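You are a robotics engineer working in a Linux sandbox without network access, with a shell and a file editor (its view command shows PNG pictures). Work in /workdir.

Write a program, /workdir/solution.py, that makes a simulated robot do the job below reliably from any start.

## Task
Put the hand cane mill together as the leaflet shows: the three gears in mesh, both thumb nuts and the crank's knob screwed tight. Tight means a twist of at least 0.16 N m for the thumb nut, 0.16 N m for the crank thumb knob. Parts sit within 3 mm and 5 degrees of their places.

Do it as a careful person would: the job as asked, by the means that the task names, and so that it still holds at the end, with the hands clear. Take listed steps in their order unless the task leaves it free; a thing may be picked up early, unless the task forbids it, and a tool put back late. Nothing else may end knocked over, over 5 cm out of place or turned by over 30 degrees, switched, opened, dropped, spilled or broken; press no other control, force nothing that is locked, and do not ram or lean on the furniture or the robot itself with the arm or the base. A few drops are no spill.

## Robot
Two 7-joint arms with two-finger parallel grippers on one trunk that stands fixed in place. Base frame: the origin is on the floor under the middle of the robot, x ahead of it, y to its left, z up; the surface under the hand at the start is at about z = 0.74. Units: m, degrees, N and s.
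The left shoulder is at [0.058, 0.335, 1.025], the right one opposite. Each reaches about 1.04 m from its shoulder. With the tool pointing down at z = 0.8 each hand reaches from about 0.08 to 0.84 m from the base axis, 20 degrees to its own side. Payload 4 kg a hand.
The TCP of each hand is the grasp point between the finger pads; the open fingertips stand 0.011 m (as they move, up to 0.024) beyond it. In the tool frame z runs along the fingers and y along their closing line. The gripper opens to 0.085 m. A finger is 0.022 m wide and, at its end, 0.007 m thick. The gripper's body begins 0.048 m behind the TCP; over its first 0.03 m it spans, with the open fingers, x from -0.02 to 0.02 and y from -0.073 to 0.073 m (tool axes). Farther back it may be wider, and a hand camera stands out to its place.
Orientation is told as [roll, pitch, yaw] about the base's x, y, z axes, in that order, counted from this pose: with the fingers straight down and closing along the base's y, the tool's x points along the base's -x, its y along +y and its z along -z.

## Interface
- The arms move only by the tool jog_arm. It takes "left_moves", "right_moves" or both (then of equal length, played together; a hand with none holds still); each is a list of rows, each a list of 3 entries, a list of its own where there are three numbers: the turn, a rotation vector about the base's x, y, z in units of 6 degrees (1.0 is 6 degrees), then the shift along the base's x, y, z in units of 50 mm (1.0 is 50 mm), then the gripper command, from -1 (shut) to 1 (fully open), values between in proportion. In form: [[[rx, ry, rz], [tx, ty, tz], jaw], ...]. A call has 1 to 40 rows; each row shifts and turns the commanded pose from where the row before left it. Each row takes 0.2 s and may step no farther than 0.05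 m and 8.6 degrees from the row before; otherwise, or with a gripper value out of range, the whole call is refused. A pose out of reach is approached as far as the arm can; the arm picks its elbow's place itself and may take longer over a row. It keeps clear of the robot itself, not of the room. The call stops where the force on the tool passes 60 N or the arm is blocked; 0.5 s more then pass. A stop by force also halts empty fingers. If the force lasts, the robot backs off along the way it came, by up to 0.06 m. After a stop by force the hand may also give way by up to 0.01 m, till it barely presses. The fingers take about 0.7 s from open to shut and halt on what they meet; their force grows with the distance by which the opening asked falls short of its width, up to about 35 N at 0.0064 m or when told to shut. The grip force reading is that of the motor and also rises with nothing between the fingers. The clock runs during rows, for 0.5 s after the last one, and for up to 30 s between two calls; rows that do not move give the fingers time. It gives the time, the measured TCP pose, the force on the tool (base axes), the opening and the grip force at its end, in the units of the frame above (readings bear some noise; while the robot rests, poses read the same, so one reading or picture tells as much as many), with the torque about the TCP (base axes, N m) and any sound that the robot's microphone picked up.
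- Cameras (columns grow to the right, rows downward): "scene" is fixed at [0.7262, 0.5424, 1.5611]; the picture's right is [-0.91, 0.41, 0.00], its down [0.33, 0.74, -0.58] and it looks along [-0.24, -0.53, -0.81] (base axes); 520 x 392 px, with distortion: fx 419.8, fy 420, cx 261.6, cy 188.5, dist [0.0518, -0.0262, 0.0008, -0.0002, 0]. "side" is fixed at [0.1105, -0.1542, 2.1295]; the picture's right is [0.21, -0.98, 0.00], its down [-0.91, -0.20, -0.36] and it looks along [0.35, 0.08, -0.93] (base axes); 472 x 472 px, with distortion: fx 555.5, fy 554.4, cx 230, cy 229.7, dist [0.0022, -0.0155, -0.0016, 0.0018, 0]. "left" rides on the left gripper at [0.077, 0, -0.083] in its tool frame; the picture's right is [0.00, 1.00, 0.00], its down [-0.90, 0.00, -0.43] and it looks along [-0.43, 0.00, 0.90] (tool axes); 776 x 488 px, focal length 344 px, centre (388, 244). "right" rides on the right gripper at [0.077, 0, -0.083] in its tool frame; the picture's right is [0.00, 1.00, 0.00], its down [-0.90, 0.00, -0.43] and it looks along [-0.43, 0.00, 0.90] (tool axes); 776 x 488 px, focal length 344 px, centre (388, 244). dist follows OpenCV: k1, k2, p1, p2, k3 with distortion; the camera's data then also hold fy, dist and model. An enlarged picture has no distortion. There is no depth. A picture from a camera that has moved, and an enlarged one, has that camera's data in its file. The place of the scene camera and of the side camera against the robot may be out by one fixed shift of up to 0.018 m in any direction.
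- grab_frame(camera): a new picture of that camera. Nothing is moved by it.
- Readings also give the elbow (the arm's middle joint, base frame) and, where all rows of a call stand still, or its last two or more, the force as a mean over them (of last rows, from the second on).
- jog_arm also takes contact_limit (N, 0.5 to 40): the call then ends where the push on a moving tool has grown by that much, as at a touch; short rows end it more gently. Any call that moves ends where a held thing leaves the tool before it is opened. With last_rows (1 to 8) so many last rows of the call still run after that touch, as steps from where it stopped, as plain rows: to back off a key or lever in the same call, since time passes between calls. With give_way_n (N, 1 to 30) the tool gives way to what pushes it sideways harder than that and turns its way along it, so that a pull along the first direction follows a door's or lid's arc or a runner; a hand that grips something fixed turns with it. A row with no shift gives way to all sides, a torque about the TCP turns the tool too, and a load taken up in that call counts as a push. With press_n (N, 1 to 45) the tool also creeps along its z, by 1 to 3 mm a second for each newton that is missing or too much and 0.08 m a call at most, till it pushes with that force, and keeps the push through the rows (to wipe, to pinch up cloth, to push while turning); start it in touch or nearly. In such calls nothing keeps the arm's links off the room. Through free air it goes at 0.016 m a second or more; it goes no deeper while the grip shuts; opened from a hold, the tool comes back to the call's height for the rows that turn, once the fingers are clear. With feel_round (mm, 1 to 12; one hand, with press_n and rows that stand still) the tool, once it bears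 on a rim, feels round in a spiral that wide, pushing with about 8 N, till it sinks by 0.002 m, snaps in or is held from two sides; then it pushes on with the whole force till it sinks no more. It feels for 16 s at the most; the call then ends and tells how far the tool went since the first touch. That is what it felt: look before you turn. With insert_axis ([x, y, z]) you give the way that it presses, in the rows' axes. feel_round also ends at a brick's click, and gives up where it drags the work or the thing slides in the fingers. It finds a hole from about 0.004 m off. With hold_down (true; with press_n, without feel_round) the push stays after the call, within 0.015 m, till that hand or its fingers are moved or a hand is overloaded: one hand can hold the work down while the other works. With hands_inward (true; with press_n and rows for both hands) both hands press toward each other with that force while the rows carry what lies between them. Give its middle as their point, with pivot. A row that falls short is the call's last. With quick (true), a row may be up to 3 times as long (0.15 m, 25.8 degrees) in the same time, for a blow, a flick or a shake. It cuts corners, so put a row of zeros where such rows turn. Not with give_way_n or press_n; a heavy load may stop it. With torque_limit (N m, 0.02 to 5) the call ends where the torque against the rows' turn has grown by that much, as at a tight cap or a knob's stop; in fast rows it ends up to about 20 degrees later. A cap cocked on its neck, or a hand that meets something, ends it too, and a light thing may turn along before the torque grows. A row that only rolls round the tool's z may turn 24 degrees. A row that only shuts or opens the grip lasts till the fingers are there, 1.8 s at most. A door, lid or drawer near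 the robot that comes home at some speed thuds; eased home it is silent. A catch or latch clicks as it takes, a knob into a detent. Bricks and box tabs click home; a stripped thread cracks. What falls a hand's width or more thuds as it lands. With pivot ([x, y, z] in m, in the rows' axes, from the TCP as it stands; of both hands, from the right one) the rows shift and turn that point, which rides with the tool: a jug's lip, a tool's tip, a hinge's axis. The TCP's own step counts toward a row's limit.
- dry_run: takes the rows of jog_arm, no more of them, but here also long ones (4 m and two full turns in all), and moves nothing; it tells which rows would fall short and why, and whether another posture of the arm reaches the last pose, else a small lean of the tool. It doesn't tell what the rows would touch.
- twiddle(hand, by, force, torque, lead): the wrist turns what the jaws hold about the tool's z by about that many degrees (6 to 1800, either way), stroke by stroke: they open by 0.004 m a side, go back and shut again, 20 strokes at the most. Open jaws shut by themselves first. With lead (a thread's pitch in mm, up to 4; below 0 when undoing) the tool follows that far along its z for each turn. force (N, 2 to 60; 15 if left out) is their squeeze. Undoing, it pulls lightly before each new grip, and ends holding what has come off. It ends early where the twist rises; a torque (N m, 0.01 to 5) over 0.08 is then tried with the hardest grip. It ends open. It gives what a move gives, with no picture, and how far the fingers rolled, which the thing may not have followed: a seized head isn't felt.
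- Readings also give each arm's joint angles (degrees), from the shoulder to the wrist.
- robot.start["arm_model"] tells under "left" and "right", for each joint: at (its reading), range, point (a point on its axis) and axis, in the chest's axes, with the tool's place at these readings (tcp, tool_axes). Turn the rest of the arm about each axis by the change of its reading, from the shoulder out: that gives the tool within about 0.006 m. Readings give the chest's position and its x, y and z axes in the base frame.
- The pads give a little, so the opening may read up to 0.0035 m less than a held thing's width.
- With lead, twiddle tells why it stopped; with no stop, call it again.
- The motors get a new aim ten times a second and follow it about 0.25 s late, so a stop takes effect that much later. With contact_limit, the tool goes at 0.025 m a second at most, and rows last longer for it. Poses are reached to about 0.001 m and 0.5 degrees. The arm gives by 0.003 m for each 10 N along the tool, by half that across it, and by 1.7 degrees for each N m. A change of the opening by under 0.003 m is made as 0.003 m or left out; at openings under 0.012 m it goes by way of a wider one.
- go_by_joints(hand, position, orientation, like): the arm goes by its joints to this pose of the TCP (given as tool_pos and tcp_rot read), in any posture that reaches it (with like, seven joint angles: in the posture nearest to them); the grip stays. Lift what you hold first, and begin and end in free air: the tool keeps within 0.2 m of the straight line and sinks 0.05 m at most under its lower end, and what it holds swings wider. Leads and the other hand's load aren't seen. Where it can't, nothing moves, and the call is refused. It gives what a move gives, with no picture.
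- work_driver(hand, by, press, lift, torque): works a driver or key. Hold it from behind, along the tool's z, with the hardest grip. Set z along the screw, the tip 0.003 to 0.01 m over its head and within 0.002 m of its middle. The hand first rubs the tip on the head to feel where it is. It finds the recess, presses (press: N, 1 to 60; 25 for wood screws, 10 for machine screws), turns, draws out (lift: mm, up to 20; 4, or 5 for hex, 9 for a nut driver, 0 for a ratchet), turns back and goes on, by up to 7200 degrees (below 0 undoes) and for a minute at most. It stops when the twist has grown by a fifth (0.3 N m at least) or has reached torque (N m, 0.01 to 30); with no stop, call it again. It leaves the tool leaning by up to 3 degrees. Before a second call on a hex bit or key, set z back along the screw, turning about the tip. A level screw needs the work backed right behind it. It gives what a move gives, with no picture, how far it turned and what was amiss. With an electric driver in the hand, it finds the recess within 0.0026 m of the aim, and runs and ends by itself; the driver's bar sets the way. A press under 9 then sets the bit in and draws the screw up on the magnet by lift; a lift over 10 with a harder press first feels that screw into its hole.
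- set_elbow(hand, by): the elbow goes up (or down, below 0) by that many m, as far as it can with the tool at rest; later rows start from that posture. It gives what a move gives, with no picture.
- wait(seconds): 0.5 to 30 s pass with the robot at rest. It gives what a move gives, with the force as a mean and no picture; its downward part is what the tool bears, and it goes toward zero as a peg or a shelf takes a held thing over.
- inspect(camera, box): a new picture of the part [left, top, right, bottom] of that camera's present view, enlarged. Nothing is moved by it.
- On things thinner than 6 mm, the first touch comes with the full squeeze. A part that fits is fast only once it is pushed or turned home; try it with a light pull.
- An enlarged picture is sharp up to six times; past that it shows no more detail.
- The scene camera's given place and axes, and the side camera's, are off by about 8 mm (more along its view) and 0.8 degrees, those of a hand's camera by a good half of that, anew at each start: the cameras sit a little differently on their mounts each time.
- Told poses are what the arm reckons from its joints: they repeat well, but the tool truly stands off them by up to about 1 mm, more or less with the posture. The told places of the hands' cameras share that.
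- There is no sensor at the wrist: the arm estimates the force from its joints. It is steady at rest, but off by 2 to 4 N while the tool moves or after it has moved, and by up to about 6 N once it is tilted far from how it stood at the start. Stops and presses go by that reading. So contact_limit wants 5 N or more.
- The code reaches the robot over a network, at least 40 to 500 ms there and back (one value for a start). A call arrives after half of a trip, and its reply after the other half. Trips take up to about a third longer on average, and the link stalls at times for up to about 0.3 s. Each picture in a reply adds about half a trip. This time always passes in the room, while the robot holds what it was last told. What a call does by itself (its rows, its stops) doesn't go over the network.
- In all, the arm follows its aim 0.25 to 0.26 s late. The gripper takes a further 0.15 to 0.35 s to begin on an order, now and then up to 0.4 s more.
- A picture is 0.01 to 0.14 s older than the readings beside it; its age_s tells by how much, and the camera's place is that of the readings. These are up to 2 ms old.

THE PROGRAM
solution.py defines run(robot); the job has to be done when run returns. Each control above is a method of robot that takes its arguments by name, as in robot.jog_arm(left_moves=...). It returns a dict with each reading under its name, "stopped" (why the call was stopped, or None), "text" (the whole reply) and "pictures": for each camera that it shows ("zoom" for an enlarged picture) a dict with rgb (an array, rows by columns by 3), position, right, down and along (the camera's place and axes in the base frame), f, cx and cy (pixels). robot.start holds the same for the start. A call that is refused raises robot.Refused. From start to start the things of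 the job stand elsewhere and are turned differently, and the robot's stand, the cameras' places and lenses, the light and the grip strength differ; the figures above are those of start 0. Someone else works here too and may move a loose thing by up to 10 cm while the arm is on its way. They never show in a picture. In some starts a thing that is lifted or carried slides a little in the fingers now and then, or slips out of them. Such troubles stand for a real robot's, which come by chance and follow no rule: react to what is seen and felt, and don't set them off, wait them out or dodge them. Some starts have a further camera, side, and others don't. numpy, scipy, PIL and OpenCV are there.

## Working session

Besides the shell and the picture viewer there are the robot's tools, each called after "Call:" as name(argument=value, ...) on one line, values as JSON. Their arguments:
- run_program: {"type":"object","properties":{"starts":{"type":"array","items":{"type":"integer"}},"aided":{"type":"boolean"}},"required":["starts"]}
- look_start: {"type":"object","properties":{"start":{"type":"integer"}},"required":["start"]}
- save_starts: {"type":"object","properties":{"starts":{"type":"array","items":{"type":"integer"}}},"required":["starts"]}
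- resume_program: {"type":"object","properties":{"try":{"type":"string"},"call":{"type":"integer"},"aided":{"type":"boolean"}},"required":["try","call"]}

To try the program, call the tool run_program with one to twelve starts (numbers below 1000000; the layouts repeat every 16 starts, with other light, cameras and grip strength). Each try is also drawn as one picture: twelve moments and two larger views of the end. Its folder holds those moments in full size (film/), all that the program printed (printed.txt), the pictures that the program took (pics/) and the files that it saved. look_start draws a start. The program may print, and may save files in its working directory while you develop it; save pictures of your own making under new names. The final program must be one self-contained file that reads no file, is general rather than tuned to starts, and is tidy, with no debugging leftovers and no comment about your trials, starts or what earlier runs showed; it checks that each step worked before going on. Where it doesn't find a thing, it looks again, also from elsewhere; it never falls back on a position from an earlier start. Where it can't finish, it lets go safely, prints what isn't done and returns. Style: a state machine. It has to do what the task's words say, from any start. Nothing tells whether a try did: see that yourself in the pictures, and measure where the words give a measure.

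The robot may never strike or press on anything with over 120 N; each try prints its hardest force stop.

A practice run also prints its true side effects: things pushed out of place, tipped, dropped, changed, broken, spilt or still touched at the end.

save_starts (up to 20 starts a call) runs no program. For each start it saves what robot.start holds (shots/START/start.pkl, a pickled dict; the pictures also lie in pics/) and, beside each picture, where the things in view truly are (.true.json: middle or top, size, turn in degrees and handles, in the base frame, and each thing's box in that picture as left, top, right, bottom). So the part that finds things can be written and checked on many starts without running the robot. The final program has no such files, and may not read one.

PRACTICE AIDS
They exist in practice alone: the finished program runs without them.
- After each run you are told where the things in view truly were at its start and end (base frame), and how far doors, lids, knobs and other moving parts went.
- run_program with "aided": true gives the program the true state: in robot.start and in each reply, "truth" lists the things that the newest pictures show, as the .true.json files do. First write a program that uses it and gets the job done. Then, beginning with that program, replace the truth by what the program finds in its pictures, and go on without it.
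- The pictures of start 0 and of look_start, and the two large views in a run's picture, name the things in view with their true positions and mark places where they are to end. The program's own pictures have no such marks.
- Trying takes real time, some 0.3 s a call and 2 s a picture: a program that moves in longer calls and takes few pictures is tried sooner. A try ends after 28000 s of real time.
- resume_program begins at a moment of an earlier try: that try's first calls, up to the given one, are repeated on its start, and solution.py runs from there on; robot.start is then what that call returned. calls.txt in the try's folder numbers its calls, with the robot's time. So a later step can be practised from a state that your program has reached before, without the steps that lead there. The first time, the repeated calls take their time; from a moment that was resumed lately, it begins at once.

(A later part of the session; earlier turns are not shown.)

```bash
cd /workdir; cat src/36_kinds.py src/40_scene.py src/42_arm.py
```

```text
# ---------------------------------------------------------------- kinds of part and the leaflet's steps

Grip = collections.namedtuple("Grip", "tool hold width cost opening")
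ALL_ROUND = range(0, 360, 15)
ANY_PITCH = sorted({sign * pitch for sign in (-1, 1)
                    for pitch in (0, 4, 7, 10, 15, 22, 30, 38, 45, 60, 75, 90, 105, 120, 135, 150, 165, 180)})[1:]
SMALL_PITCH = (0, -5, 5, -10, 10, -20, 20)
SIDEWAYS = (-105, -90, -75, -60, 60, 75, 90, 105)
SIDE_ROOM, LEAST_SIDE_ROOM = 5, 2.5
LETTING_GO = 3


def grips(point, width, depth, spins=ALL_ROUND, pitches=ANY_PITCH, rolls=(0,), cost=0):
    """Ways to pinch a part at a point, with the fingertips reaching past it by depth (mm).

    A pitch turns the tool about its closing line; a roll has the pads meet the faces askew.
    """
    found, point = [], np.array(point) * MM
    for spin, pitch, roll in itertools.product(spins, pitches, rolls):
        R = turn_z(spin) @ turn((0, 1, 0), pitch) @ DOWN
        tool = Pose(point + R[:, 2] * (depth - tip_reach(width)) * MM, R).turned(turn(R[:, 0], roll), point)
        found.append(Grip(tool, tool.inverse(), width, cost + 2 * abs(roll), width + 2 * SIDE_ROOM))
    return found


class Looks:
    """How a kind of part shows when it lies about.

    rests: the tilts (degrees) in which it lies on a level top; leans: further tilts, against an edge
    spins: the turns about its own axis that a search has to tell apart
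    faint: whether its edges have to be picked out by its colour
    """

    def __init__(self, tint, rests, leans, spins=(0,), faint=False):
        self.tint, self.rests, self.leans, self.spins = tint, rests, leans, spins
        self.edge_tint = tint if faint else None


class Kind:
    """One kind of part.

    period: the turn about its axis after which it looks the same (0 for a round part)
    drop: from how far above its seat (mm) it may be let go
    margin: how far the hands keep away from it while it lies about (mm)
    """

    def __init__(self, name, shape, count, looks, grips, period=0, drop=0, margin=2.5, heavy=False):
        self.name, self.shape, self.count, self.looks, self.grips = name, shape, count, looks, grips
        self.period, self.drop, self.margin, self.heavy = period, drop, margin, heavy
        self.tools = Pose.stack([grip.tool for grip in grips])
        self.holds = Pose.stack([grip.hold for grip in grips])
        self.costs = np.array([grip.cost for grip in grips], float)

    @functools.lru_cache(maxsize=None)
    def admits(self, index):
        """Whether the part leaves the opened gripper room to come to this grip."""
        grip = self.grips[index]
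        skin = gripper_shape(grip.opening).skin
        if any(self.shape.distance(grip.tool.backed(d * MM)(skin)).min() < MM for d in (0, 20)):
            return False
        return self.shape.distance(grip.hold.inverse()(gripper_shape(grip.width).skin)).min() > -0.7 * MM


def roller_grips(square_middle):
    """By the square, by the neck, across the drum, or by the drum's two end faces."""
    lengthwise = Pose((0, 0, 46 * MM), turn((1, 0, 0), 90))
    by_ends = [grip._replace(tool=lengthwise @ grip.tool, hold=grip.hold @ lengthwise.inverse())
               for grip in grips((0, 0, 0), 60, -9.5, (0, 180), range(0, 360, 10), cost=16)]
    return (grips((0, 0, square_middle), 10, 7, range(0, 360, 90), cost=4) + grips((0, 0, 84), 14, 5)
            + grips((0, 0, 47), 44, 12, cost=6) + grips((0, 0, 47), 44, 7, range(0, 360, 10), SIDEWAYS, cost=12)
            + by_ends)


RED, GREEN, ORANGE = Tint(3, 18, (0.3, 1)), Tint(138, 25, (0.3, 1)), Tint(28, 14, (0.6, 1))
BRASS, STEEL, BLACK = Tint(38, 22, (0.3, 1)), Tint(saturation=(0, 0.2), value=(0.3, 1)), Tint(value=(0, 0.33))
ROLLER_LOOKS = Looks(STEEL, (0, 90), (74, 82, 98, 106))
THUMB_LEANS = (15, 30, 45, 60, 75, 90, 120, 145, 165)

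GUIDE = Kind("cane guide", guide_shape(), 1, Looks(RED, (0, 90), (60, 75, 105, 120), faint=True),
             grips((0, 0, 53), 6, 8, (0, 180)) + grips((0, 0, 48), 32, 8, (90, 270), cost=6)
             + grips((0, 0, 11), 6, 8, (0, 180), cost=15)
             + [grip for z in (31, 14, 48) for depth in (2, 0.7)
                for grip in grips((0, 0, z), 32, depth, (90, 270), cost=21 - 3 * depth + 0.2 * abs(z - 31))],
             period=180, drop=2)
BUSH = Kind("bronze bush", bush_shape(), 3, Looks(BRASS, (0, 180, 70, 90), (18, 36, 54, 112, 135, 160)),
            grips((0, 0, 15.5), 28, 6) + grips((0, 0, 15.5), 28, 2.5, cost=5) + grips((0, 0, 5.5), 20, 3.5, cost=8),
            drop=5)
SHORT_ROLLER = Kind("short roller", roller_shape(110), 2, ROLLER_LOOKS, roller_grips(100), 90, 3, 5, heavy=True)
LONG_ROLLER = Kind("long roller", roller_shape(122.5, 134), 1, ROLLER_LOOKS, roller_grips(110), 90, 3, 5, heavy=True)
SLEEVE = Kind("spacer sleeve", sleeve_shape(), 2, Looks(BLACK, (0, 90), (70, 80)),
              grips((0, 0, 58), 18, 9) + grips((0, 0, 35), 18, 7, cost=6) + grips((0, 0, 12), 18, 9, cost=6)
              + [grip for z in (58, 35, 12) for grip in grips((0, 0, z), 18, 4, ALL_ROUND, SIDEWAYS, cost=18)],
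              drop=12, margin=4)
BRIDGE = Kind("mill bridge", bridge_shape(), 1, Looks(GREEN, (0,), (8, 16), (0, 90, 180, 270)),
              grips((0, 0, 5), 58, 4.5, (90, 270), SMALL_PITCH, (0, -4, 4, -7, 7, -10, 10))
              + grips((0, 0, 5), 58, 2, (90, 270), SMALL_PITCH, (0, -4, 4), cost=10),
              period=360, drop=6)
NUT = Kind("thumb nut", thumb_shape(14.8, 8, 4, 14, 4.3), 2, Looks(STEEL, (0, 180), THUMB_LEANS),
           grips((0, 0, 9), 30, 6) + grips((0, 0, 9), 30, 2, cost=8))
GEAR = Kind("brass gear", gear_shape(), 3, Looks(BRASS, (0, 180), (14, 28, 45, 90, 145, 165), (0, 7.5, 15, 22.5)),
            grips((0, 0, 16), 22, 4.5) + grips((0, 0, 16), 22, 1, cost=8)
            + grips((0, 0, 5), 54, 4, range(0, 360, 30), cost=20),
            period=90, drop=3)
CRANK = Kind("mill crank", crank_shape(), 1, Looks(STEEL, (0,), (15, 80, 95), (90, 270)),
             grips((0, 0, 6), 24, 4.5, (90, 270), SMALL_PITCH, (0, -4, 4))
             + grips((0, 28, 7), 16, 4, (90, 270), cost=20) + grips((0, -35, 7), 16, 4, (90, 270), cost=30)
             + grips((*HANDLE, 40), 18, 9, (0, 180), cost=40),
             period=360, drop=2)
KNOB = Kind("crank thumb knob", thumb_shape(15.15, 8.5, 6, 18, 3.4), 1, Looks(BLACK, (0, 180), THUMB_LEANS),
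            grips((0, 0, 12), 30, 6) + grips((0, 0, 12), 30, 2, cost=8))

ROLLERS, KEYED, THREADED = [LONG_ROLLER, SHORT_ROLLER], [GEAR, CRANK], [NUT, KNOB]
FAMILIES = ([BRIDGE], [GEAR], [GUIDE], [BUSH], [SLEEVE], ROLLERS, [CRANK], [KNOB], [NUT])
KINDS = [kind for family in FAMILIES for kind in family]
SQUARES = {SHORT_ROLLER: square_shape(110), LONG_ROLLER: square_shape(122.5, 134), GEAR: gear_bore_shape()}

# seat: the part's place on the base; entry: how far above it (mm) the part first meets the mill;
# period: the turn about its axis after which the seat is the same (0 where any turn will do).
Step = collections.namedtuple("Step", "kind seat entry period")

STEPS = (
    [Step(GUIDE, SLOT, 10, 180)]
    + [Step(BUSH, at_mm(*at, -11.5), 11.5, 0) for at in HOLES]
    + [Step(kind, at_mm(*at, -8), 16, 0) for kind, at in zip((SHORT_ROLLER, SHORT_ROLLER, LONG_ROLLER), HOLES)]
    + [Step(SLEEVE, at_mm(*at, 0), 98, 0) for at in STUDS]
    + [Step(BRIDGE, at_mm(0, 0, 70), 56, 360)]
    + [Step(NUT, at_mm(*at, 80), 18, 0) for at in STUDS]
    + [Step(GEAR, at_mm(*at, 82, yaw), entry, 90) for at, yaw, entry in zip(HOLES[::-1], (0, 24.5, 5.5), (44, 20, 20))]
    + [Step(CRANK, at_mm(*HOLES[2], 104), 22, 360), Step(KNOB, at_mm(*HOLES[2], 116), 10, 0)]
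)


# ---------------------------------------------------------------- what stands where

FAR = 30 * MM

Top = collections.namedtuple("Top", "z x y")
TABLE_TOP = Top(-30, (-440, 340), (-560, 620))
BOARD_TOP = Top(-22, (-170, 149), (-400, 400))
RAIL_TOPS = Top(-14, (55, 125), (-329, -201))
BASE_TOP = Top(0, (-68, 68), (-104, 104))
MILL_TOPS = ((BUSH, Top(8, (-60, 60), (-75, 75))), (SHORT_ROLLER, Top(68, (-55, 55), (-95, 95))),
             (BRIDGE, Top(80, (-35, 35), (-98, 98))), (GEAR, Top(92, (-50, 50), (-95, 95))),
             (GEAR, Top(104, (-40, 40), (-55, 55))), (CRANK, Top(115, (0, 36), (-80, 70))))


class Thing:
    """A shape at its place; the hands keep margin (mm) away from it."""

    def __init__(self, shape, pose, margin):
        self.shape, self.pose, self.margin = shape, pose, margin * MM

    @property
    def middle(self):
        return self.pose(self.shape.middle)

    def distance(self, P):
        """The least distance of the points from this thing, counted up to FAR."""
        hull = self.pose(self.shape.hull)
        P = P[P[:, 2] < hull[:, 2].max() + FAR]
        P = P[((P > hull.min(0) - FAR) & (P < hull.max(0) + FAR)).all(1)]
        return min(self.shape.distance(self.pose.local(P)).min(), FAR) if len(P) else FAR


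class Part(Thing):
    def __init__(self, kind, pose):
        super().__init__(kind.shape, pose, kind.margin)
        self.kind, self.step, self.tight = kind, None, False

    def trade_kinds(self, other):
        self.kind, other.kind = other.kind, self.kind
        self.shape, other.shape = self.kind.shape, other.kind.shape


def over_seat(part, seat):
    return np.hypot(*(part.pose.p - seat.p)[:2]) < 8 * MM and part.pose.tilt < 25


def crowding(P, things, least=1.0):
    """A cost for how near the points come to the things; infinite within that share of a thing's margin."""
    cost = 0.0
    for thing in things:
        margins = thing.distance(P) / thing.margin
        if margins < least:
            return np.inf
        cost += 4 * max(0.0, 3 - margins) ** 2 + 200 * max(0.0, 1 - margins)
    return cost


class Scene:
    """The base with its board and table, the parts, and whatever else is in the way."""

    def __init__(self, base):
        self.base = base
        self.table, self.board = Thing(TABLE, base, 0.7), Thing(BOARD, base, 0.7)
        self.fixed = [self.table, self.board, Thing(BASE, base, 1.0), Thing(FIXTURES, base, 1.0)]
        self.clutter, self.parts, self.vacated = [], [], []

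    def things(self, *without):
        return [thing for thing in self.fixed + self.clutter + self.parts if thing not in without]

    def loose(self, *kinds):
        return [part for part in self.parts if part.kind in kinds and part.step is None]

    def forget(self, part):
        """Note that the part is not where it was thought to be."""
        self.parts.remove(part)
        self.vacated.append(part)

    def seated(self):
        return [part for part in self.parts if part.step is not None]

    def seated_at(self, step):
        return next((part for part in self.parts if part.step is step), None)

    def roller_under(self, seat):
        rollers = [part for part in self.seated() if part.kind in ROLLERS]
        return min(rollers, key=lambda roller: np.linalg.norm(roller.pose.p - seat.p))

    def tops(self):
        """The level tops that a part can come to lie on, in the base's frame."""
        fitted = [part.kind for part in self.seated()]
        return [TABLE_TOP, BOARD_TOP, RAIL_TOPS, BASE_TOP] + [top for kind, top in MILL_TOPS if kind in fitted]

    def depth(self, P, things):
        """How deep each point lies inside the things (below 0 outside them)."""
        return -np.min([thing.shape.distance(thing.pose.local(P)) for thing in things], 0)

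    def overlap(self, kind, pose):
        """How deep a part in this pose would reach into anything else; infinite if its middle is taken."""
        solid = [thing for thing in self.things() if thing.shape is not FIXTURES]
        depth = self.depth(pose(np.vstack([kind.shape.middle, kind.shape.skin, kind.shape.flesh])), solid)
        return depth.max() if depth[0] < 0 else np.inf

    def missing(self, kind):
        return kind.count - sum(part.kind is kind for part in self.parts)

    def without(self, part):
        scene = copy.copy(self)
        scene.parts = [other for other in self.parts if other is not part]
        return scene

    def mill(self):
        """The base with all that sits on it, in the base's frame."""
        return Assembly([(BASE, Pose())]
                        + [(part.shape, self.base.inverse() @ part.pose) for part in self.seated()])

    def occluders(self, *without):
        return [(thing.shape, thing.pose) for thing in self.things(self.table, self.board, *without)]


# ---------------------------------------------------------------- the arms

class Trouble(Exception):
    """A step did not go as it should."""


class NoWay(Trouble):
    """An arm can't get where it should."""


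class Link:
    """The robot, with its latest readings."""

    def __init__(self, robot):
        self.robot, self.reading = robot, dict(robot.start)

    def call(self, control, **arguments):
        try:
            reply = getattr(self.robot, control)(**arguments)
        except self.robot.Refused as refusal:
            raise Trouble(f"{control} was refused: {refusal}")
        self.reading.update(reply)
        DEV.called(control, arguments, reply)  #DEV
        return reply


def between(start, goal, shares, extra_roll=0):
    """Poses on the straight way to goal: the tool's axis swings over while the tool rolls about it."""
    swing = shortest_turn(start.axis, goal.axis)
    roll = Pose(R=(swing @ start.R).T @ goal.R).yaw + extra_roll
    swings = Rotation.from_rotvec(np.outer(shares, rotvec(swing)), degrees=True).as_matrix()
    rolls = Rotation.from_rotvec(np.outer(shares, UP * roll), degrees=True).as_matrix()
    return Pose(start.p + np.outer(shares, goal.p - start.p), swings @ start.R @ rolls)


def leg(start, goal, shift=0.045, degrees=8.0, extra_roll=0, eased=True):
    """The poses of a straight move, no farther apart than shift and degrees."""
    probe = between(start, goal, [0.0, 0.1], extra_roll)
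    distance, angle = (10 * value for value in probe[0].gap(probe[1]))
    count = int(np.ceil(max(distance / shift, angle / degrees, 1e-3) * (1.55 if eased else 1)))
    shares = np.arange(1, count + 1) / count
    path = between(start, goal, shares * shares * (3 - 2 * shares) if eased else shares, extra_roll)
    return [path[k] for k in range(count)]


class Arm:
    """One arm with its gripper and its camera."""

    def __init__(self, link, name):
        self.link, self.name, self.side = link, name, 1 if name == "left" else -1
        start, model = link.reading, link.reading["arm_model"][name]
        chest = Pose(start["chest position"], np.transpose(start["chest axes"]))
        shoulder, elbow, wrist, tcp = chest([*model["point"][1::2], model["tcp"]])
        self.shoulder = shoulder
        self.upper, self.fore, self.hand = np.linalg.norm(np.diff([shoulder, elbow, wrist, tcp], axis=0), axis=1)
        self.mount = Mount()
        self.lens = View(start["pictures"][name], self.mount)
        self.eye = self.pose.inverse() @ self.lens.told
        self.aim, self.opening = self.pose, FULL_OPENING
        self.load = self.hold = self.other = None
        self.span, self.shunned, self.bias = 0, [], np.zeros(3)

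    def read(self, what):
        return np.array(self.link.reading[f"{self.name}_{what}"], float)

    @property
    def pose(self):
        R = Rotation.from_euler("xyz", self.read("tcp_rot"), degrees=True).as_matrix()
        return Pose(self.read("tool_pos"), R @ DOWN)

    @property
    def width(self):
        return int(np.clip(np.round(self.read("gripper_width") / MM), 0, FULL_OPENING))

    @property
    def body(self):
        return Thing(gripper_shape(self.width), self.pose, 2.5)

    @property
    def pinching(self):
        """Whether the jaws are shut on something as wide as expected."""
        return self.opening == 0 and -4.5 < self.width - self.span < 2.5

    @property
    def folded(self):
        """Whether the shoulder has swung through its dead point, past which its range is short."""
        return self.read("joint angles")[1] < 0

    # ---- reach

    def posture(self, tool):
        """The reach to spare (m), the upper arm's lean and the wrist's swivel, bend and roll, with the elbow up."""
        reach = tool.p - tool.axis * self.hand - self.shoulder
        length, along = np.linalg.norm(reach, axis=-1, keepdims=True), unit(reach)
        outward = np.array([0, 0.2 * self.side, 1])
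        elbow_hinge = unit(np.cross(outward, along))
        cosine = np.clip((self.fore ** 2 + length ** 2 - self.upper ** 2) / (2 * self.fore * length), -1, 1)
        forearm = along * cosine - np.cross(along, elbow_hinge) * np.sqrt(1 - cosine ** 2)
        hinge = np.cross(forearm, tool.axis)
        roll = np.degrees(np.arctan2(-dot(hinge, tool.R[..., 0]), -dot(hinge, tool.R[..., 1])))
        return (self.upper + self.fore - length[..., 0], angle_between(reach - forearm * self.fore, UP),
                angle_between(hinge, elbow_hinge), angle_between(forearm, tool.axis), roll)

    def strain(self, tool):
        """A cost for how hard the arm finds these tool poses; infinite where it can't take them."""
        spare, lean, swivel, bend, roll = self.posture(tool)
        cost = (40 * np.maximum(1 - spare / 0.035, 0) ** 2 + 4 * np.maximum(14 - spare / MM, 0) + 0.03 * np.abs(roll)
                + 0.4 * np.maximum(np.abs(roll) - 100, 0) + np.maximum(35 - bend, 0)
                + np.maximum(bend - 103, 0) + 0.3 * np.maximum(swivel - 80, 0) + 1.5 * np.maximum(20 - lean, 0))
        for pose in self.shunned:
            alike = (np.linalg.norm(tool.p - pose.p, axis=-1) < 0.1) & ((tool.R * pose.R).sum((-1, -2)) > 2.96)
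            cost = cost + 40 * alike
        able = ((spare > 0.004) & (spare < 0.42) & (np.abs(roll) < 152) & (swivel < 125)
                & (bend > 18) & (bend < 113) & (lean > 5))
        return np.where(able, cost, np.inf)

    def unwinding(self, start, goal):
        """The full turns of roll to add on the way to goal, so that the wrist stays in its range."""
        rolls = self.posture(between(start, goal, np.linspace(0, 1, 25)))[-1]
        first = rolls[0] + 360 * np.round((self.side * self.read("joint angles")[6] - rolls[0]) / 360)
        return 360 * np.round((rolls[-1] - first - wrap(np.diff(rolls)).sum()) / 360)

    # ---- moving

    def rows(self, poses):
        jaw = float(2 * self.opening / FULL_OPENING - 1)
        return {f"{self.name}_moves": [[(rotvec(b.R @ a.R.T) / 6).tolist(), ((b.p - a.p) / 0.05).tolist(), jaw]
                                       for a, b in zip([self.aim] + poses, poses)]}

    def can_follow(self, poses):
        stride = int(np.ceil(len(poses) / 39))
        return not any("fall short" in key for key in self.link.call("dry_run", **self.rows(poses[::-stride][::-1])))

    def track(self, aim=None):
        """Keep count of the commanded pose: the one aimed at, drawn toward the one that was reached."""
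        on_course = aim is not None and aim.gap(self.pose)[0] < 1.6 * MM and aim.gap(self.pose)[1] < 1
        self.aim = between(aim, self.pose, [0.35])[0] if on_course else self.pose
        if self.load:
            self.load.pose = self.pose @ self.hold

    def play(self, poses, **options):
        """Run through the poses, and return why the arm stopped, if it did."""
        for k in range(0, len(poses), 40):
            stopped = self.link.call("jog_arm", **self.rows(poses[k:k + 40]), **options)["stopped"]
            if stopped or "press_n" in options or "give_way_n" in options:
                self.track()
            elif k + 40 < len(poses):
                self.aim = poses[k + 39]
            else:
                self.track(poses[-1])
            if stopped:
                return stopped
        return None

    def follow(self, poses):
        """Run through the poses and come to rest."""
        stopped = self.play(poses + poses[-1:] * 2)
        if stopped and self.load is None and "left the tool" in stopped:
            nearest = int(np.argmin([pose.gap(self.pose) @ np.array([1, MM]) for pose in poses]))
            stopped = self.play(leg(self.aim, poses[nearest]) + poses[nearest:] + poses[-1:])
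        if stopped:
            raise Trouble(f"the {self.name} arm was stopped: {stopped}")

    def move(self, goal, shift=0.03):
        self.follow(leg(self.aim, goal, shift))

    def settle(self, goal, point, tolerance, tries=3):
        """Bring the tool to goal, until a point that rides with it is that near its place sideways."""
        for _ in range(tries):
            self.move(goal, 0.015)
            if np.hypot(*(point - self.pose(goal.local(point)))[:2]) < tolerance:
                break

    def feel(self, goal, newtons):
        """Move straight toward goal, until it is reached or a touch ends the move."""
        stopped = self.play(leg(self.aim, goal, 0.005, 3.0, eased=False) + [goal] * 2, contact_limit=newtons)
        if stopped and self.load and "left the tool" in stopped:
            raise Trouble(f"the {self.load.kind.name} left the fingers")

    def press(self, newtons, rows=5, **options):
        """Push straight down with this force."""
        self.play([self.aim] * rows, press_n=newtons, insert_axis=[0, 0, -1], **options)

    def unfold(self):
        """Take the same pose with the shoulder swung back through its dead point."""
        first, second, third, *rest = self.read("joint angles").tolist()
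        self.link.call("go_by_joints", hand=self.name, position=self.read("tool_pos").tolist(),
                       orientation=self.read("tcp_rot").tolist(),
                       like=[wrap(first + 180), -second, wrap(third + 180), *rest])
        self.track()

    def set_jaws(self, opening):
        self.opening = min(opening, FULL_OPENING)
        self.play([self.aim])

    def twiddle(self, degrees, torque):
        """Screw down what lies between the jaws, and tell whether the twist rose to the torque."""
        self.load = None
        reply = self.link.call("twiddle", hand=self.name, by=degrees, torque=torque, lead=THREAD_PITCH)
        self.opening = self.width
        self.track()
        return "twist" in (reply["stopped"] or "")

    # ---- looking

    def look(self, centre=None, radius=None):
        """A picture of the hand's camera: all of it, or enlarged about a ball."""
        if centre is None:
            picture = self.link.call("grab_frame", camera=self.name)["pictures"][self.name]
        else:
            picture = self.link.call("inspect", camera=self.name, box=self.box(centre, radius))["pictures"]["zoom"]
        blockers = [(fingers_shape(self.width), self.pose), (self.other.body.shape, self.other.pose)]
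        view = View(picture, self.mount, blockers)
        view.told.p = self.pose(self.eye.p)
        return view

    def box(self, centre, radius):
        lens = self.lens
        x, y, depth = (self.pose @ self.eye @ self.mount.error).local(centre)
        depth = max(depth, 0.03)
        share = np.clip(2 * lens.f * radius * np.hypot(depth, y) / depth ** 2 / lens.size[1], 1 / 6, 1)
        size = lens.size * share
        corner = np.clip(lens.centre + lens.f * np.array([x, y]) / depth - size / 2, 0, lens.size - size)
        return [float(value) for value in (*corner, *(corner + size))]
```

```bash
cd /workdir; cat src/44_planning.py src/46_looking.py
```

```text
# ---------------------------------------------------------------- planning moves and grips

STANDOFF = 80 * MM
HOVER = 12 * MM
PASSING_COST = 45
REGRIPPING_COST = 300

Placing = collections.namedtuple("Placing", "cost tool drop")
Taking = collections.namedtuple("Taking", "cost arm part grip")
Meeting = collections.namedtuple("Meeting", "cost grip pose")
NOWHERE = Placing(np.inf, None, 0)


def swept(width, poses):
    return np.vstack([pose(gripper_shape(min(width, FULL_OPENING)).skin) for pose in poses])


def lean_cost(tool):
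    lean = angle_between(tool.axis, -UP)
    return np.where(lean < 70, 0.5 * lean + 1.5 * np.maximum(lean - 40, 0), np.inf)


def cheapest(bounds, evaluate, limit=np.inf, tries=400):
    """The best result of evaluate(index), trying the lowest bounds first while they can still win."""
    best = None
    for index in np.argsort(bounds)[:tries]:
        if bounds[index] >= limit:
            break
        result = evaluate(int(index))
        if result and result.cost < limit:
            best, limit = result, result.cost
    return best


def within_reach(arm, tool):
    """The tool pose, drawn level toward the shoulder as far as the reach asks for."""
    inward = unit((arm.shoulder - tool.p) * [1, 1, 0])
    for _ in range(40):
        if arm.posture(tool)[0] > 0.01:
            break
        tool = tool.shifted(0.005 * inward)
    return tool


def most_upright(arm, tool, pivot):
    """The tool pose, swung about the pivot as near to straight down as the reach allows."""
    poses = between(tool, tool.turned(shortest_turn(tool.axis, -UP), pivot), np.linspace(1, 0, 21))
    return poses[int(np.argmax(np.minimum(arm.posture(poses)[0], 8 * MM)))]


def routes(scene, arm, goal):
    """Free ways to the goal, the lowest first: up, across and down again."""
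    start, things = arm.aim, scene.things(arm.load) + [arm.other.body]
    skin = gripper_shape(arm.width).skin
    if arm.load:
        skin = np.vstack([skin, arm.hold(arm.load.shape.skin)])

    def room(a, b, extra_roll=0):
        P = np.vstack([pose(skin) for pose in leg(a, b, 0.015, 6.0, extra_roll, eased=False)])
        return min(thing.distance(P) for thing in things)

    def via(tool, height):
        return within_reach(arm, tool.raised(max(height - tool.p[2], 0)))

    low, high = sorted((start.p[2], goal.p[2]))
    for height in [low, *np.arange(max(low + 0.02, high - 0.06), high + 0.3, 0.025)]:
        first, second = (start, goal) if height == low else (via(start, height), via(goal, height))
        extra_roll = arm.unwinding(first, second)
        if room(first, second, extra_roll) > 20 * MM and min(room(start, first), room(second, goal)) > 0:
            pace = (0.035, 7.0) if arm.load else (0.045, 8.0)
            yield leg(start, first, *pace) + leg(first, second, *pace, extra_roll) + leg(second, goal, *pace)


def travel(scene, arm, goal):
    distance, angle = arm.pose.gap(goal)
    if distance < 8 * MM and angle < 3:
        return arm.move(goal)
    for path in itertools.islice(routes(scene, arm, goal), 3):
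        if arm.can_follow(path):
            return arm.follow(path)
    arm.shunned.append(goal)
    raise NoWay(f"the {arm.name} arm finds no way there")


def viewpoints(arm, target, distances, leans, aside=0.0):
    """Tool poses that aim the camera at the target, with the lean of the line of sight."""
    cameras = []
    for distance, lean, heading, roll in itertools.product(distances, leans, range(0, 360, 30), range(0, 360, 30)):
        if lean > 0 or heading == 0:
            R = turn(turn_z(heading)[1], lean) @ DOWN @ turn_z(roll)
            cameras.append(Pose(target - R[:, 2] * distance, R @ turn((1, 0, 0), -aside)))
    return Pose.stack(cameras) @ arm.eye.inverse()


class Planner:
    """Finds the grips and tool poses that bring a part to its seat."""

    def __init__(self, scene, step):
        self.scene, self.step, self.kind = scene, step, step.kind
        self.seats = Pose.stack([(scene.base @ step.seat).spun(a) for a in range(0, 360, step.period or 15)])
        self.checked = {}

    # ---- placing

    def placing_strain(self, arm, tools):
        cost = lean_cost(tools) + np.maximum(arm.strain(tools), arm.strain(tools.raised(self.step.entry * MM + HOVER)))
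        return cost + self.step_cost(tools)

    def step_cost(self, tools):
        if self.kind in THREADED:
            lean = angle_between(tools.axis, -UP)
            return np.where(lean < 10.5, 4 * lean, np.inf)
        return 0

    def placing_room(self, part, tool, width):
        """The cost of the crowding at the seat, and from how high the part has to be let go."""
        key = width, tuple(np.round(tool.p * 2000)), tuple(np.round(tool.R[:, 1:].ravel() * 100))
        if key not in self.checked:
            options = []
            for drop in sorted({0, self.kind.drop / 2, self.kind.drop}):
                low = tool.raised(drop * MM)
                down = swept(width, [low.raised(h * self.step.entry * MM) for h in (0, 0.3, 0.6, 1)])
                away = swept(width + 2 * LETTING_GO, [low.backed(d * STANDOFF) for d in (0, 0.2, 0.5, 1)])
                options.append((crowding(np.vstack([down, away]), self.scene.things(part)) + drop, drop))
                if options[-1][0] < drop + 3:
                    break
            self.checked[key] = min(options)
        return self.checked[key]

    def placing(self, arm, part, hold, width, limit=np.inf, near=None):
        """The best way for this arm to seat the part as it holds it."""
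        tools = self.seats @ hold.inverse()
        strains = self.placing_strain(arm, tools)
        if near is not None:
            strains = strains + 0.3 * angle_between(tools.R[..., 0], near.R[:, 0])

        def evaluate(k):
            cost, drop = self.placing_room(part, tools[k], width)
            return Placing(strains[k] + cost, tools[k], drop * MM)

        return cheapest(strains, evaluate, limit) or NOWHERE

    def placing_bounds(self, arm):
        if (arm, "bounds") not in self.checked:
            tools = self.seats[:, None] @ self.kind.holds.inverse()
            self.checked[arm, "bounds"] = self.placing_strain(arm, tools).min(0)
        return self.checked[arm, "bounds"]

    # ---- taking

    def taking_bounds(self, arm, part):
        tools = part.pose @ self.kind.tools
        strains = [arm.strain(pose) for pose in (tools, tools.backed(STANDOFF), tools.raised(30 * MM))]
        return self.kind.costs + lean_cost(tools) + np.max(strains, 0) + self.sag(tools, part.pose)

    def sag(self, tools, poses):
        """A cost for how hard a heavy part's weight twists it about the closing line."""
        if not self.kind.heavy:
            return 0
        lever = (poses @ at_mm(z=47)).p - (tools @ at_mm(z=12)).p
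        return 2500 * np.maximum(np.abs(dot(np.cross(lever, UP), tools.R[..., 1])) - 0.008, 0)

    def taking(self, arm, part, index, cost):
        """The grip with its crowding added to the cost, the jaws opened less where room is short."""
        if not self.kind.admits(index):
            return Taking(np.inf, arm, part, None)
        grip, things, options = self.kind.grips[index], self.scene.things(part), []
        tool = part.pose @ grip.tool
        up = swept(grip.width, [tool.raised(h * MM) for h in (0, 15, 35)])
        for room, penalty in ((SIDE_ROOM, 0), (LEAST_SIDE_ROOM, 25)):
            if not options or options[0].cost > cost + penalty:
                grip = grip._replace(opening=int(grip.width + 2 * room))
                toward = swept(grip.opening, [tool.backed(d * STANDOFF) for d in (0, 0.2, 0.5, 1)])
                options.append(Taking(cost + penalty + crowding(np.vstack([toward, up]), things, 0.2), arm, part, grip))
        return min(options, key=lambda option: option.cost)

    def direct(self, arm, part, limit):
        """The best grip with which this arm both takes and seats the part."""
        bounds = self.taking_bounds(arm, part)

        def evaluate(k):
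            grip = self.kind.grips[k]
            cost = bounds[k] + self.placing(arm, part, grip.hold, grip.width, limit - bounds[k]).cost
            return cost < limit and self.taking(arm, part, k, cost)

        return cheapest(bounds + self.placing_bounds(arm), evaluate, limit, 1500)

    # ---- passing a part from hand to hand

    def final_grips(self, arm, part):
        """The grips with which this arm can seat the part, with their costs, the best first."""
        if arm not in self.checked:
            bounds, found = self.kind.costs + self.placing_bounds(arm), []
            for k in np.argsort(bounds)[:min(np.isfinite(bounds).sum(), 500)]:
                grip = self.kind.grips[k]
                cost = grip.cost + self.placing(arm, part, grip.hold, grip.width).cost
                if np.isfinite(cost) and self.kind.admits(int(k)):
                    found.append((cost, grip))
            self.checked[arm] = sorted(found, key=lambda entry: entry[0])
        return self.checked[arm]

    def meeting(self, giver, part, hold, width, limit=np.inf):
        """Where and how the other hand best takes the part from the giver."""
        held_by = Thing(gripper_shape(width), hold.inverse(), 2.0)
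        opened = Thing(gripper_shape(min(width + 2 * LETTING_GO, FULL_OPENING)), hold.inverse(), 2.0)
        options = self.final_grips(giver.other, part)

        def evaluate(k):
            cost, grip = options[k]
            toward = swept(grip.opening, [grip.tool.backed(d * STANDOFF) for d in (0, 0.3, 1)])
            cost += crowding(toward, [held_by])
            if cost < limit:
                cost += crowding(swept(grip.width, [grip.tool]), [opened])
            place = cost < limit and self.meeting_place(giver, part, hold, width, grip)
            return place and Meeting(cost + place.cost, grip, place.pose)

        return cheapest([cost for cost, _ in options], evaluate, limit)

    def meeting_place(self, giver, part, hold, width, grip):
        tools = meeting_tools(giver.side).shifted(self.scene.base.p * [1, 0, 1])
        poses = tools @ hold
        takers = poses @ grip.tool
        costs = 100 * (tools.p[:, 2] - self.scene.base.p[2]) + self.sag(tools, poses) + self.sag(takers, poses)
        for arm, stack in ((giver, tools), (giver.other, takers)):
            costs = costs + np.maximum(arm.strain(stack), arm.strain(stack.backed(STANDOFF)))
            costs = costs + 0.5 * np.maximum(angle_between(stack.axis, -UP) - 75, 0)

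        def evaluate(k):
            P = np.vstack([swept(w, [tool, tool.backed(STANDOFF)])
                           for w, tool in ((width, tools[k]), (grip.opening, takers[k]))]
                          + [poses[k](part.shape.skin)])
            free = all(thing.distance(P) > 25 * MM for thing in self.scene.things(part))
            return free and Meeting(costs[k] - 10, grip, poses[k])

        return cheapest(costs - 10, evaluate, tries=40)

    def relayed(self, arm, part, limit):
        """The best grip with which this arm takes the part to pass it on."""
        options = limit > PASSING_COST and self.final_grips(arm.other, part)
        if not options:
            return None
        bounds = self.taking_bounds(arm, part) + PASSING_COST
        takings = [self.taking(arm, part, int(k), bounds[k]) for k in np.argsort(bounds)[:300]
                   if bounds[k] + options[0][0] < limit]

        def evaluate(k):
            cost, _, _, grip = takings[k]
            meeting = self.meeting(arm, part, grip.hold, grip.width, limit - cost)
            return meeting and Taking(cost + meeting.cost, arm, part, grip)

        return cheapest([taking.cost + options[0][0] + 10 for taking in takings], evaluate, limit, 14)

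    def anyhow(self, arm, part, limit):
        """The best grip with which this arm takes the part to set it down in a better place."""
        bounds = self.taking_bounds(arm, part) + REGRIPPING_COST
        return cheapest(bounds, lambda k: self.taking(arm, part, k, bounds[k]), limit)

    def best_taking(self, arms, parts):
        best = None
        for plan, part, arm in itertools.product((self.direct, self.relayed, self.anyhow), parts, arms):
            best = plan(arm, part, best.cost if best else 3 * REGRIPPING_COST) or best
        return best


def in_the_way(scene, arms, step, part):
    """The loose part that keeps the hands from this one, if there is one."""
    def distance(other):
        return np.linalg.norm(other.middle - part.middle)

    for other in sorted(scene.without(part).loose(*KINDS), key=distance)[:4]:
        planner = Planner(scene.without(other), step)
        if any(planner.anyhow(arm, part, 2 * REGRIPPING_COST) for arm in arms):
            return other
    return None


def setting_down(scene, arm):
    """A tool pose that rests the arm's load on a free place, upright if that can be."""
    part, kind = arm.load, arm.load.kind
    x, y = np.meshgrid(np.arange(-300, 0, 30), np.arange(-300, 360, 30))
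    spots = np.column_stack([x.ravel(), y.ravel(), np.where(x.ravel() > BOARD_TOP.x[0], BOARD_TOP.z, TABLE_TOP.z)])
    spots = scene.base(spots[np.abs(spots[:, 0] - BOARD_TOP.x[0]) > kind.shape.radius / MM + 5] * MM)
    upper = [thing for thing in scene.things(part) if thing not in (scene.table, scene.board)]
    room = -scene.depth(spots + UP * 10 * MM, upper) - kind.shape.radius
    spots, room = spots[room > 15 * MM], room[room > 15 * MM]
    rests = [attitudes(kind, tilt)[0].spun(spin) for tilt in kind.looks.rests
             for spin in (range(0, 360, 30) if tilt % 180 and kind.period != 180 else (0,))]
    penalties = np.repeat([40 * (rest.tilt > 1) for rest in rests] + [150], 12)
    rests = [at_mm(yaw=yaw) @ rest for rest in rests + [resting(kind.shape, part.pose.R)] for yaw in range(0, 360, 30)]
    tools = Pose.stack(rests) @ arm.hold.inverse()
    tools = Pose(tools.p + spots[:, None], np.broadcast_to(tools.R, (len(spots), *tools.R.shape)))
    costs = (lean_cost(tools) + np.maximum(arm.strain(tools), arm.strain(tools.backed(STANDOFF)))
             + penalties + 600 * np.maximum(0.08 - room, 0)[:, None] + 60 * np.abs(spots[:, 1:2] - scene.base.p[1]))

    def evaluate(k):
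        tool = tools[np.unravel_index(k, costs.shape)]
        P = swept(arm.span + 2 * LETTING_GO, [tool.backed(d * STANDOFF) for d in (0, 0.5, 1)])
        cost = min(crowding(P + UP * drop * MM, scene.things(part)) + 10 * drop for drop in (0, 3, 8))
        return Placing(costs.flat[k] + cost, tool, 0)

    return cheapest(costs.ravel(), evaluate, tries=1500) or NOWHERE


def pressing(scene, arm, bush, top):
    """A tool pose that sets the shut fingertips flat on the top of a bush."""
    tools = Pose.stack([Pose(top, turn_z(yaw) @ turn((0, 1, 0), pitch) @ DOWN).backed(tip_reach(0) * MM)
                        for yaw in ALL_ROUND for pitch in (0, 4, -4)])
    bounds = (20 * lean_cost(tools) + np.maximum(arm.strain(tools), arm.strain(tools.backed(STANDOFF)))
              + 0.05 * angle_between(tools.R[..., 0], arm.pose.R[:, 0]))

    def evaluate(k):
        P = swept(0, [tools[k].raised(d * STANDOFF) for d in (0, 0.2, 0.5)])
        return Placing(bounds[k] + crowding(P, scene.things(bush)), tools[k], 0)

    return cheapest(bounds, evaluate) or NOWHERE


def peeking(arm, tool, target):
    """The tool pose, moved aside as far as its camera needs to see the target past the load."""
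    P = Pose(target)(Rod(10, -12, 8).skin(5 * MM))

    def cost(pose):
        eye, blockers = pose(arm.eye.p), [(arm.load.shape, pose @ arm.hold), (fingers_shape(arm.width), pose)]
        hidden = np.any([shape.hides(place.local(P), place.local(eye)) for shape, place in blockers], 0)
        return 100 * hidden.mean() + 200 * tool.gap(pose)[0] + min(arm.strain(pose), 1000) / 4

    asides = itertools.product((0, -30), (0, 25, -25, 50, -50))
    return min((within_reach(arm, tool.shifted(tool.R[:, :2] @ aside * [MM, MM, 0])) for aside in asides), key=cost)


def steadying(scene, arm, crank, knob_seat):
    """A tool pose that pinches the crank's counterweight, clear of the hand that turns the knob."""
    options = grips((*COUNTERWEIGHT, 14), 31, 7, pitches=(-90, -80, -70, -60, 60, 70, 80, 90))
    tools = crank.pose @ Pose.stack([grip.tool for grip in options])
    things = scene.things(crank) + [Thing(TURNING_HAND, knob_seat, 6)]
    across = 0.5 * np.abs(angle_between(tools.R[..., 1], crank.pose.R[:, 1]) - 90)
    bounds = across + np.maximum(arm.strain(tools), arm.strain(tools.backed(STANDOFF)))

    def evaluate(k):
        P = swept(31 + 2 * SIDE_ROOM, [tools[k].backed(d * STANDOFF) for d in (0, 0.3, 1)])
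        return Placing(bounds[k] + crowding(P, things), tools[k], 0)

    return cheapest(bounds, evaluate) or NOWHERE


@functools.lru_cache(maxsize=None)
def meeting_tools(side):
    """Poses in which a hand may hold a part out to the other, before the base and above its top."""
    spots = list(itertools.product((-0.22, -0.15), (-0.08, 0.04), (0.11, 0.16, 0.22)))
    turns = [turn_z(side * heading) @ turn((1, 0, 0), -side * lean) @ DOWN @ turn_z(roll)
             for heading in (0, 30) for lean in range(0, 91, 15) for roll in range(0, 360, 30)]
    return Pose.stack([Pose(spot, R) for spot in spots for R in turns])


# ---------------------------------------------------------------- looking at a part closely

RESTING = stiffness((4, 4, 0.3), (0.15, 0.15, 10))
OFFERED = stiffness(2, (1, 1, 3))


def refit(part, view, others, offered):
    """The pose of a part that lies about or is held out by the other hand, near where it is thought to be."""
    spins = (0, -4, 4, -8, 8) if part.kind.period else (0,)
    known, across = (OFFERED, view.camera.p - part.middle) if offered else (RESTING, UP)
    return align(part.shape, [part.pose.spun(spin) for spin in spins], [view.tinted(part.kind.looks.edge_tint)],
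                 6 * MM, known, 3, others, across)


def refit_square(roller, shift, view, others):
    """A seated roller's pose, by the square end of its shaft."""
    shape, known = SQUARES[roller.kind], stiffness((0.6, 0.6, 0.4), (0.1, 0.1, 10))
    fits = [fit_pose(shape, roller.pose.shifted(shift).spun(spin), [view], known, 1.0, others)
            for spin in range(0, 90, 10)]
    return max(fits, key=lambda fit: fit.support)


def refit_held(part, tool, view):
    """The pose of a part between the pads: as it was, unless the picture shows that it slid or swung."""
    view, closing = view.tinted(part.kind.looks.edge_tint), tool.R[:, 1]
    across = unit(np.cross(closing, part.pose.axis + 0.1 * tool.axis))
    axes = np.column_stack([across, closing, np.cross(across, closing)])
    pinch, skew = tool((0, 0, 0.01)), angle_between(closing, part.pose.axis) - 90
    righted = [part.pose.turned(turn(across, -share * skew), pinch) for share in (0.5, 1) if 2 < abs(skew) < 15]
    same = max((fit_pose(part.shape, pose, [view], stiffness((0.5, 0.3, 0.5), (0.3, 0.5, 1.5), axes), 0.6)
                for pose in [part.pose, *righted]), key=lambda fit: fit.support)
    poses = [part.pose.turned(turn(closing, swing), pinch) for swing in range(-24, 25, 2)]
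    shifts = grid_shifts(12 * MM, MM) @ axes[:, [0, 2, 1]].T
    edges = EdgeMap(view, np.linalg.norm(part.middle - view.camera.p), 0.5 * MM)
    fits = [fit_pose(part.shape, pose, [view], stiffness((2, 0.5, 2), (1, 3, 5), axes), 1.0)
            for _, pose in best_placings([edges], part.shape, poses, shifts, 3, 2 * MM)]
    moved = max(fits, key=lambda fit: fit.support)
    DEV.log('   held same', same.support, same.count, (same.pose.p - part.pose.p) @ tool.R * 1000, rotvec(same.pose.R @ part.pose.R.T) @ tool.R, 'moved', moved.support, moved.count, (moved.pose.p - part.pose.p) @ tool.R * 1000, rotvec(moved.pose.R @ part.pose.R.T) @ tool.R)  #DEV
    return moved if moved.support > same.support + 0.08 else same


def sitting(scene, part, seat, entry, views):
    """How the part sits on the mill: in its seat, unless the views clearly show it higher."""
    mill, others, aligned = scene.mill(), scene.occluders(part), []
    for view in views:
        fit = fit_pose(mill, scene.base, [view], stiffness((0.8, 0.8, 0.5), 0.03), 1.2, [(part.shape, seat)])
        aligned.append(view.shifted(scene.base.p - fit.pose.p).tinted(part.kind.looks.edge_tint))
    known = stiffness((0.4, 0.4, 0.8), (0.7, 0.7, 5))
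    home, *higher = [fit_pose(part.shape, seat.raised(height * MM), aligned, known, 1.0, others)
                     for height in np.arange(0, min(entry, 24) + 3, 3)]
    best = max(higher, key=lambda fit: fit.support)
    DEV.log('sitting', home.support, home.count, (home.pose.p - seat.p) * 1000, 'yaw', home.pose.yaw, 'higher', best.support, (best.pose.p - seat.p) * 1000); [DEV.show('check', v, [(part.shape, home.pose)], others) for v in aligned]  #DEV
    return best if best.support > 1.12 * home.support + 0.02 else home
```

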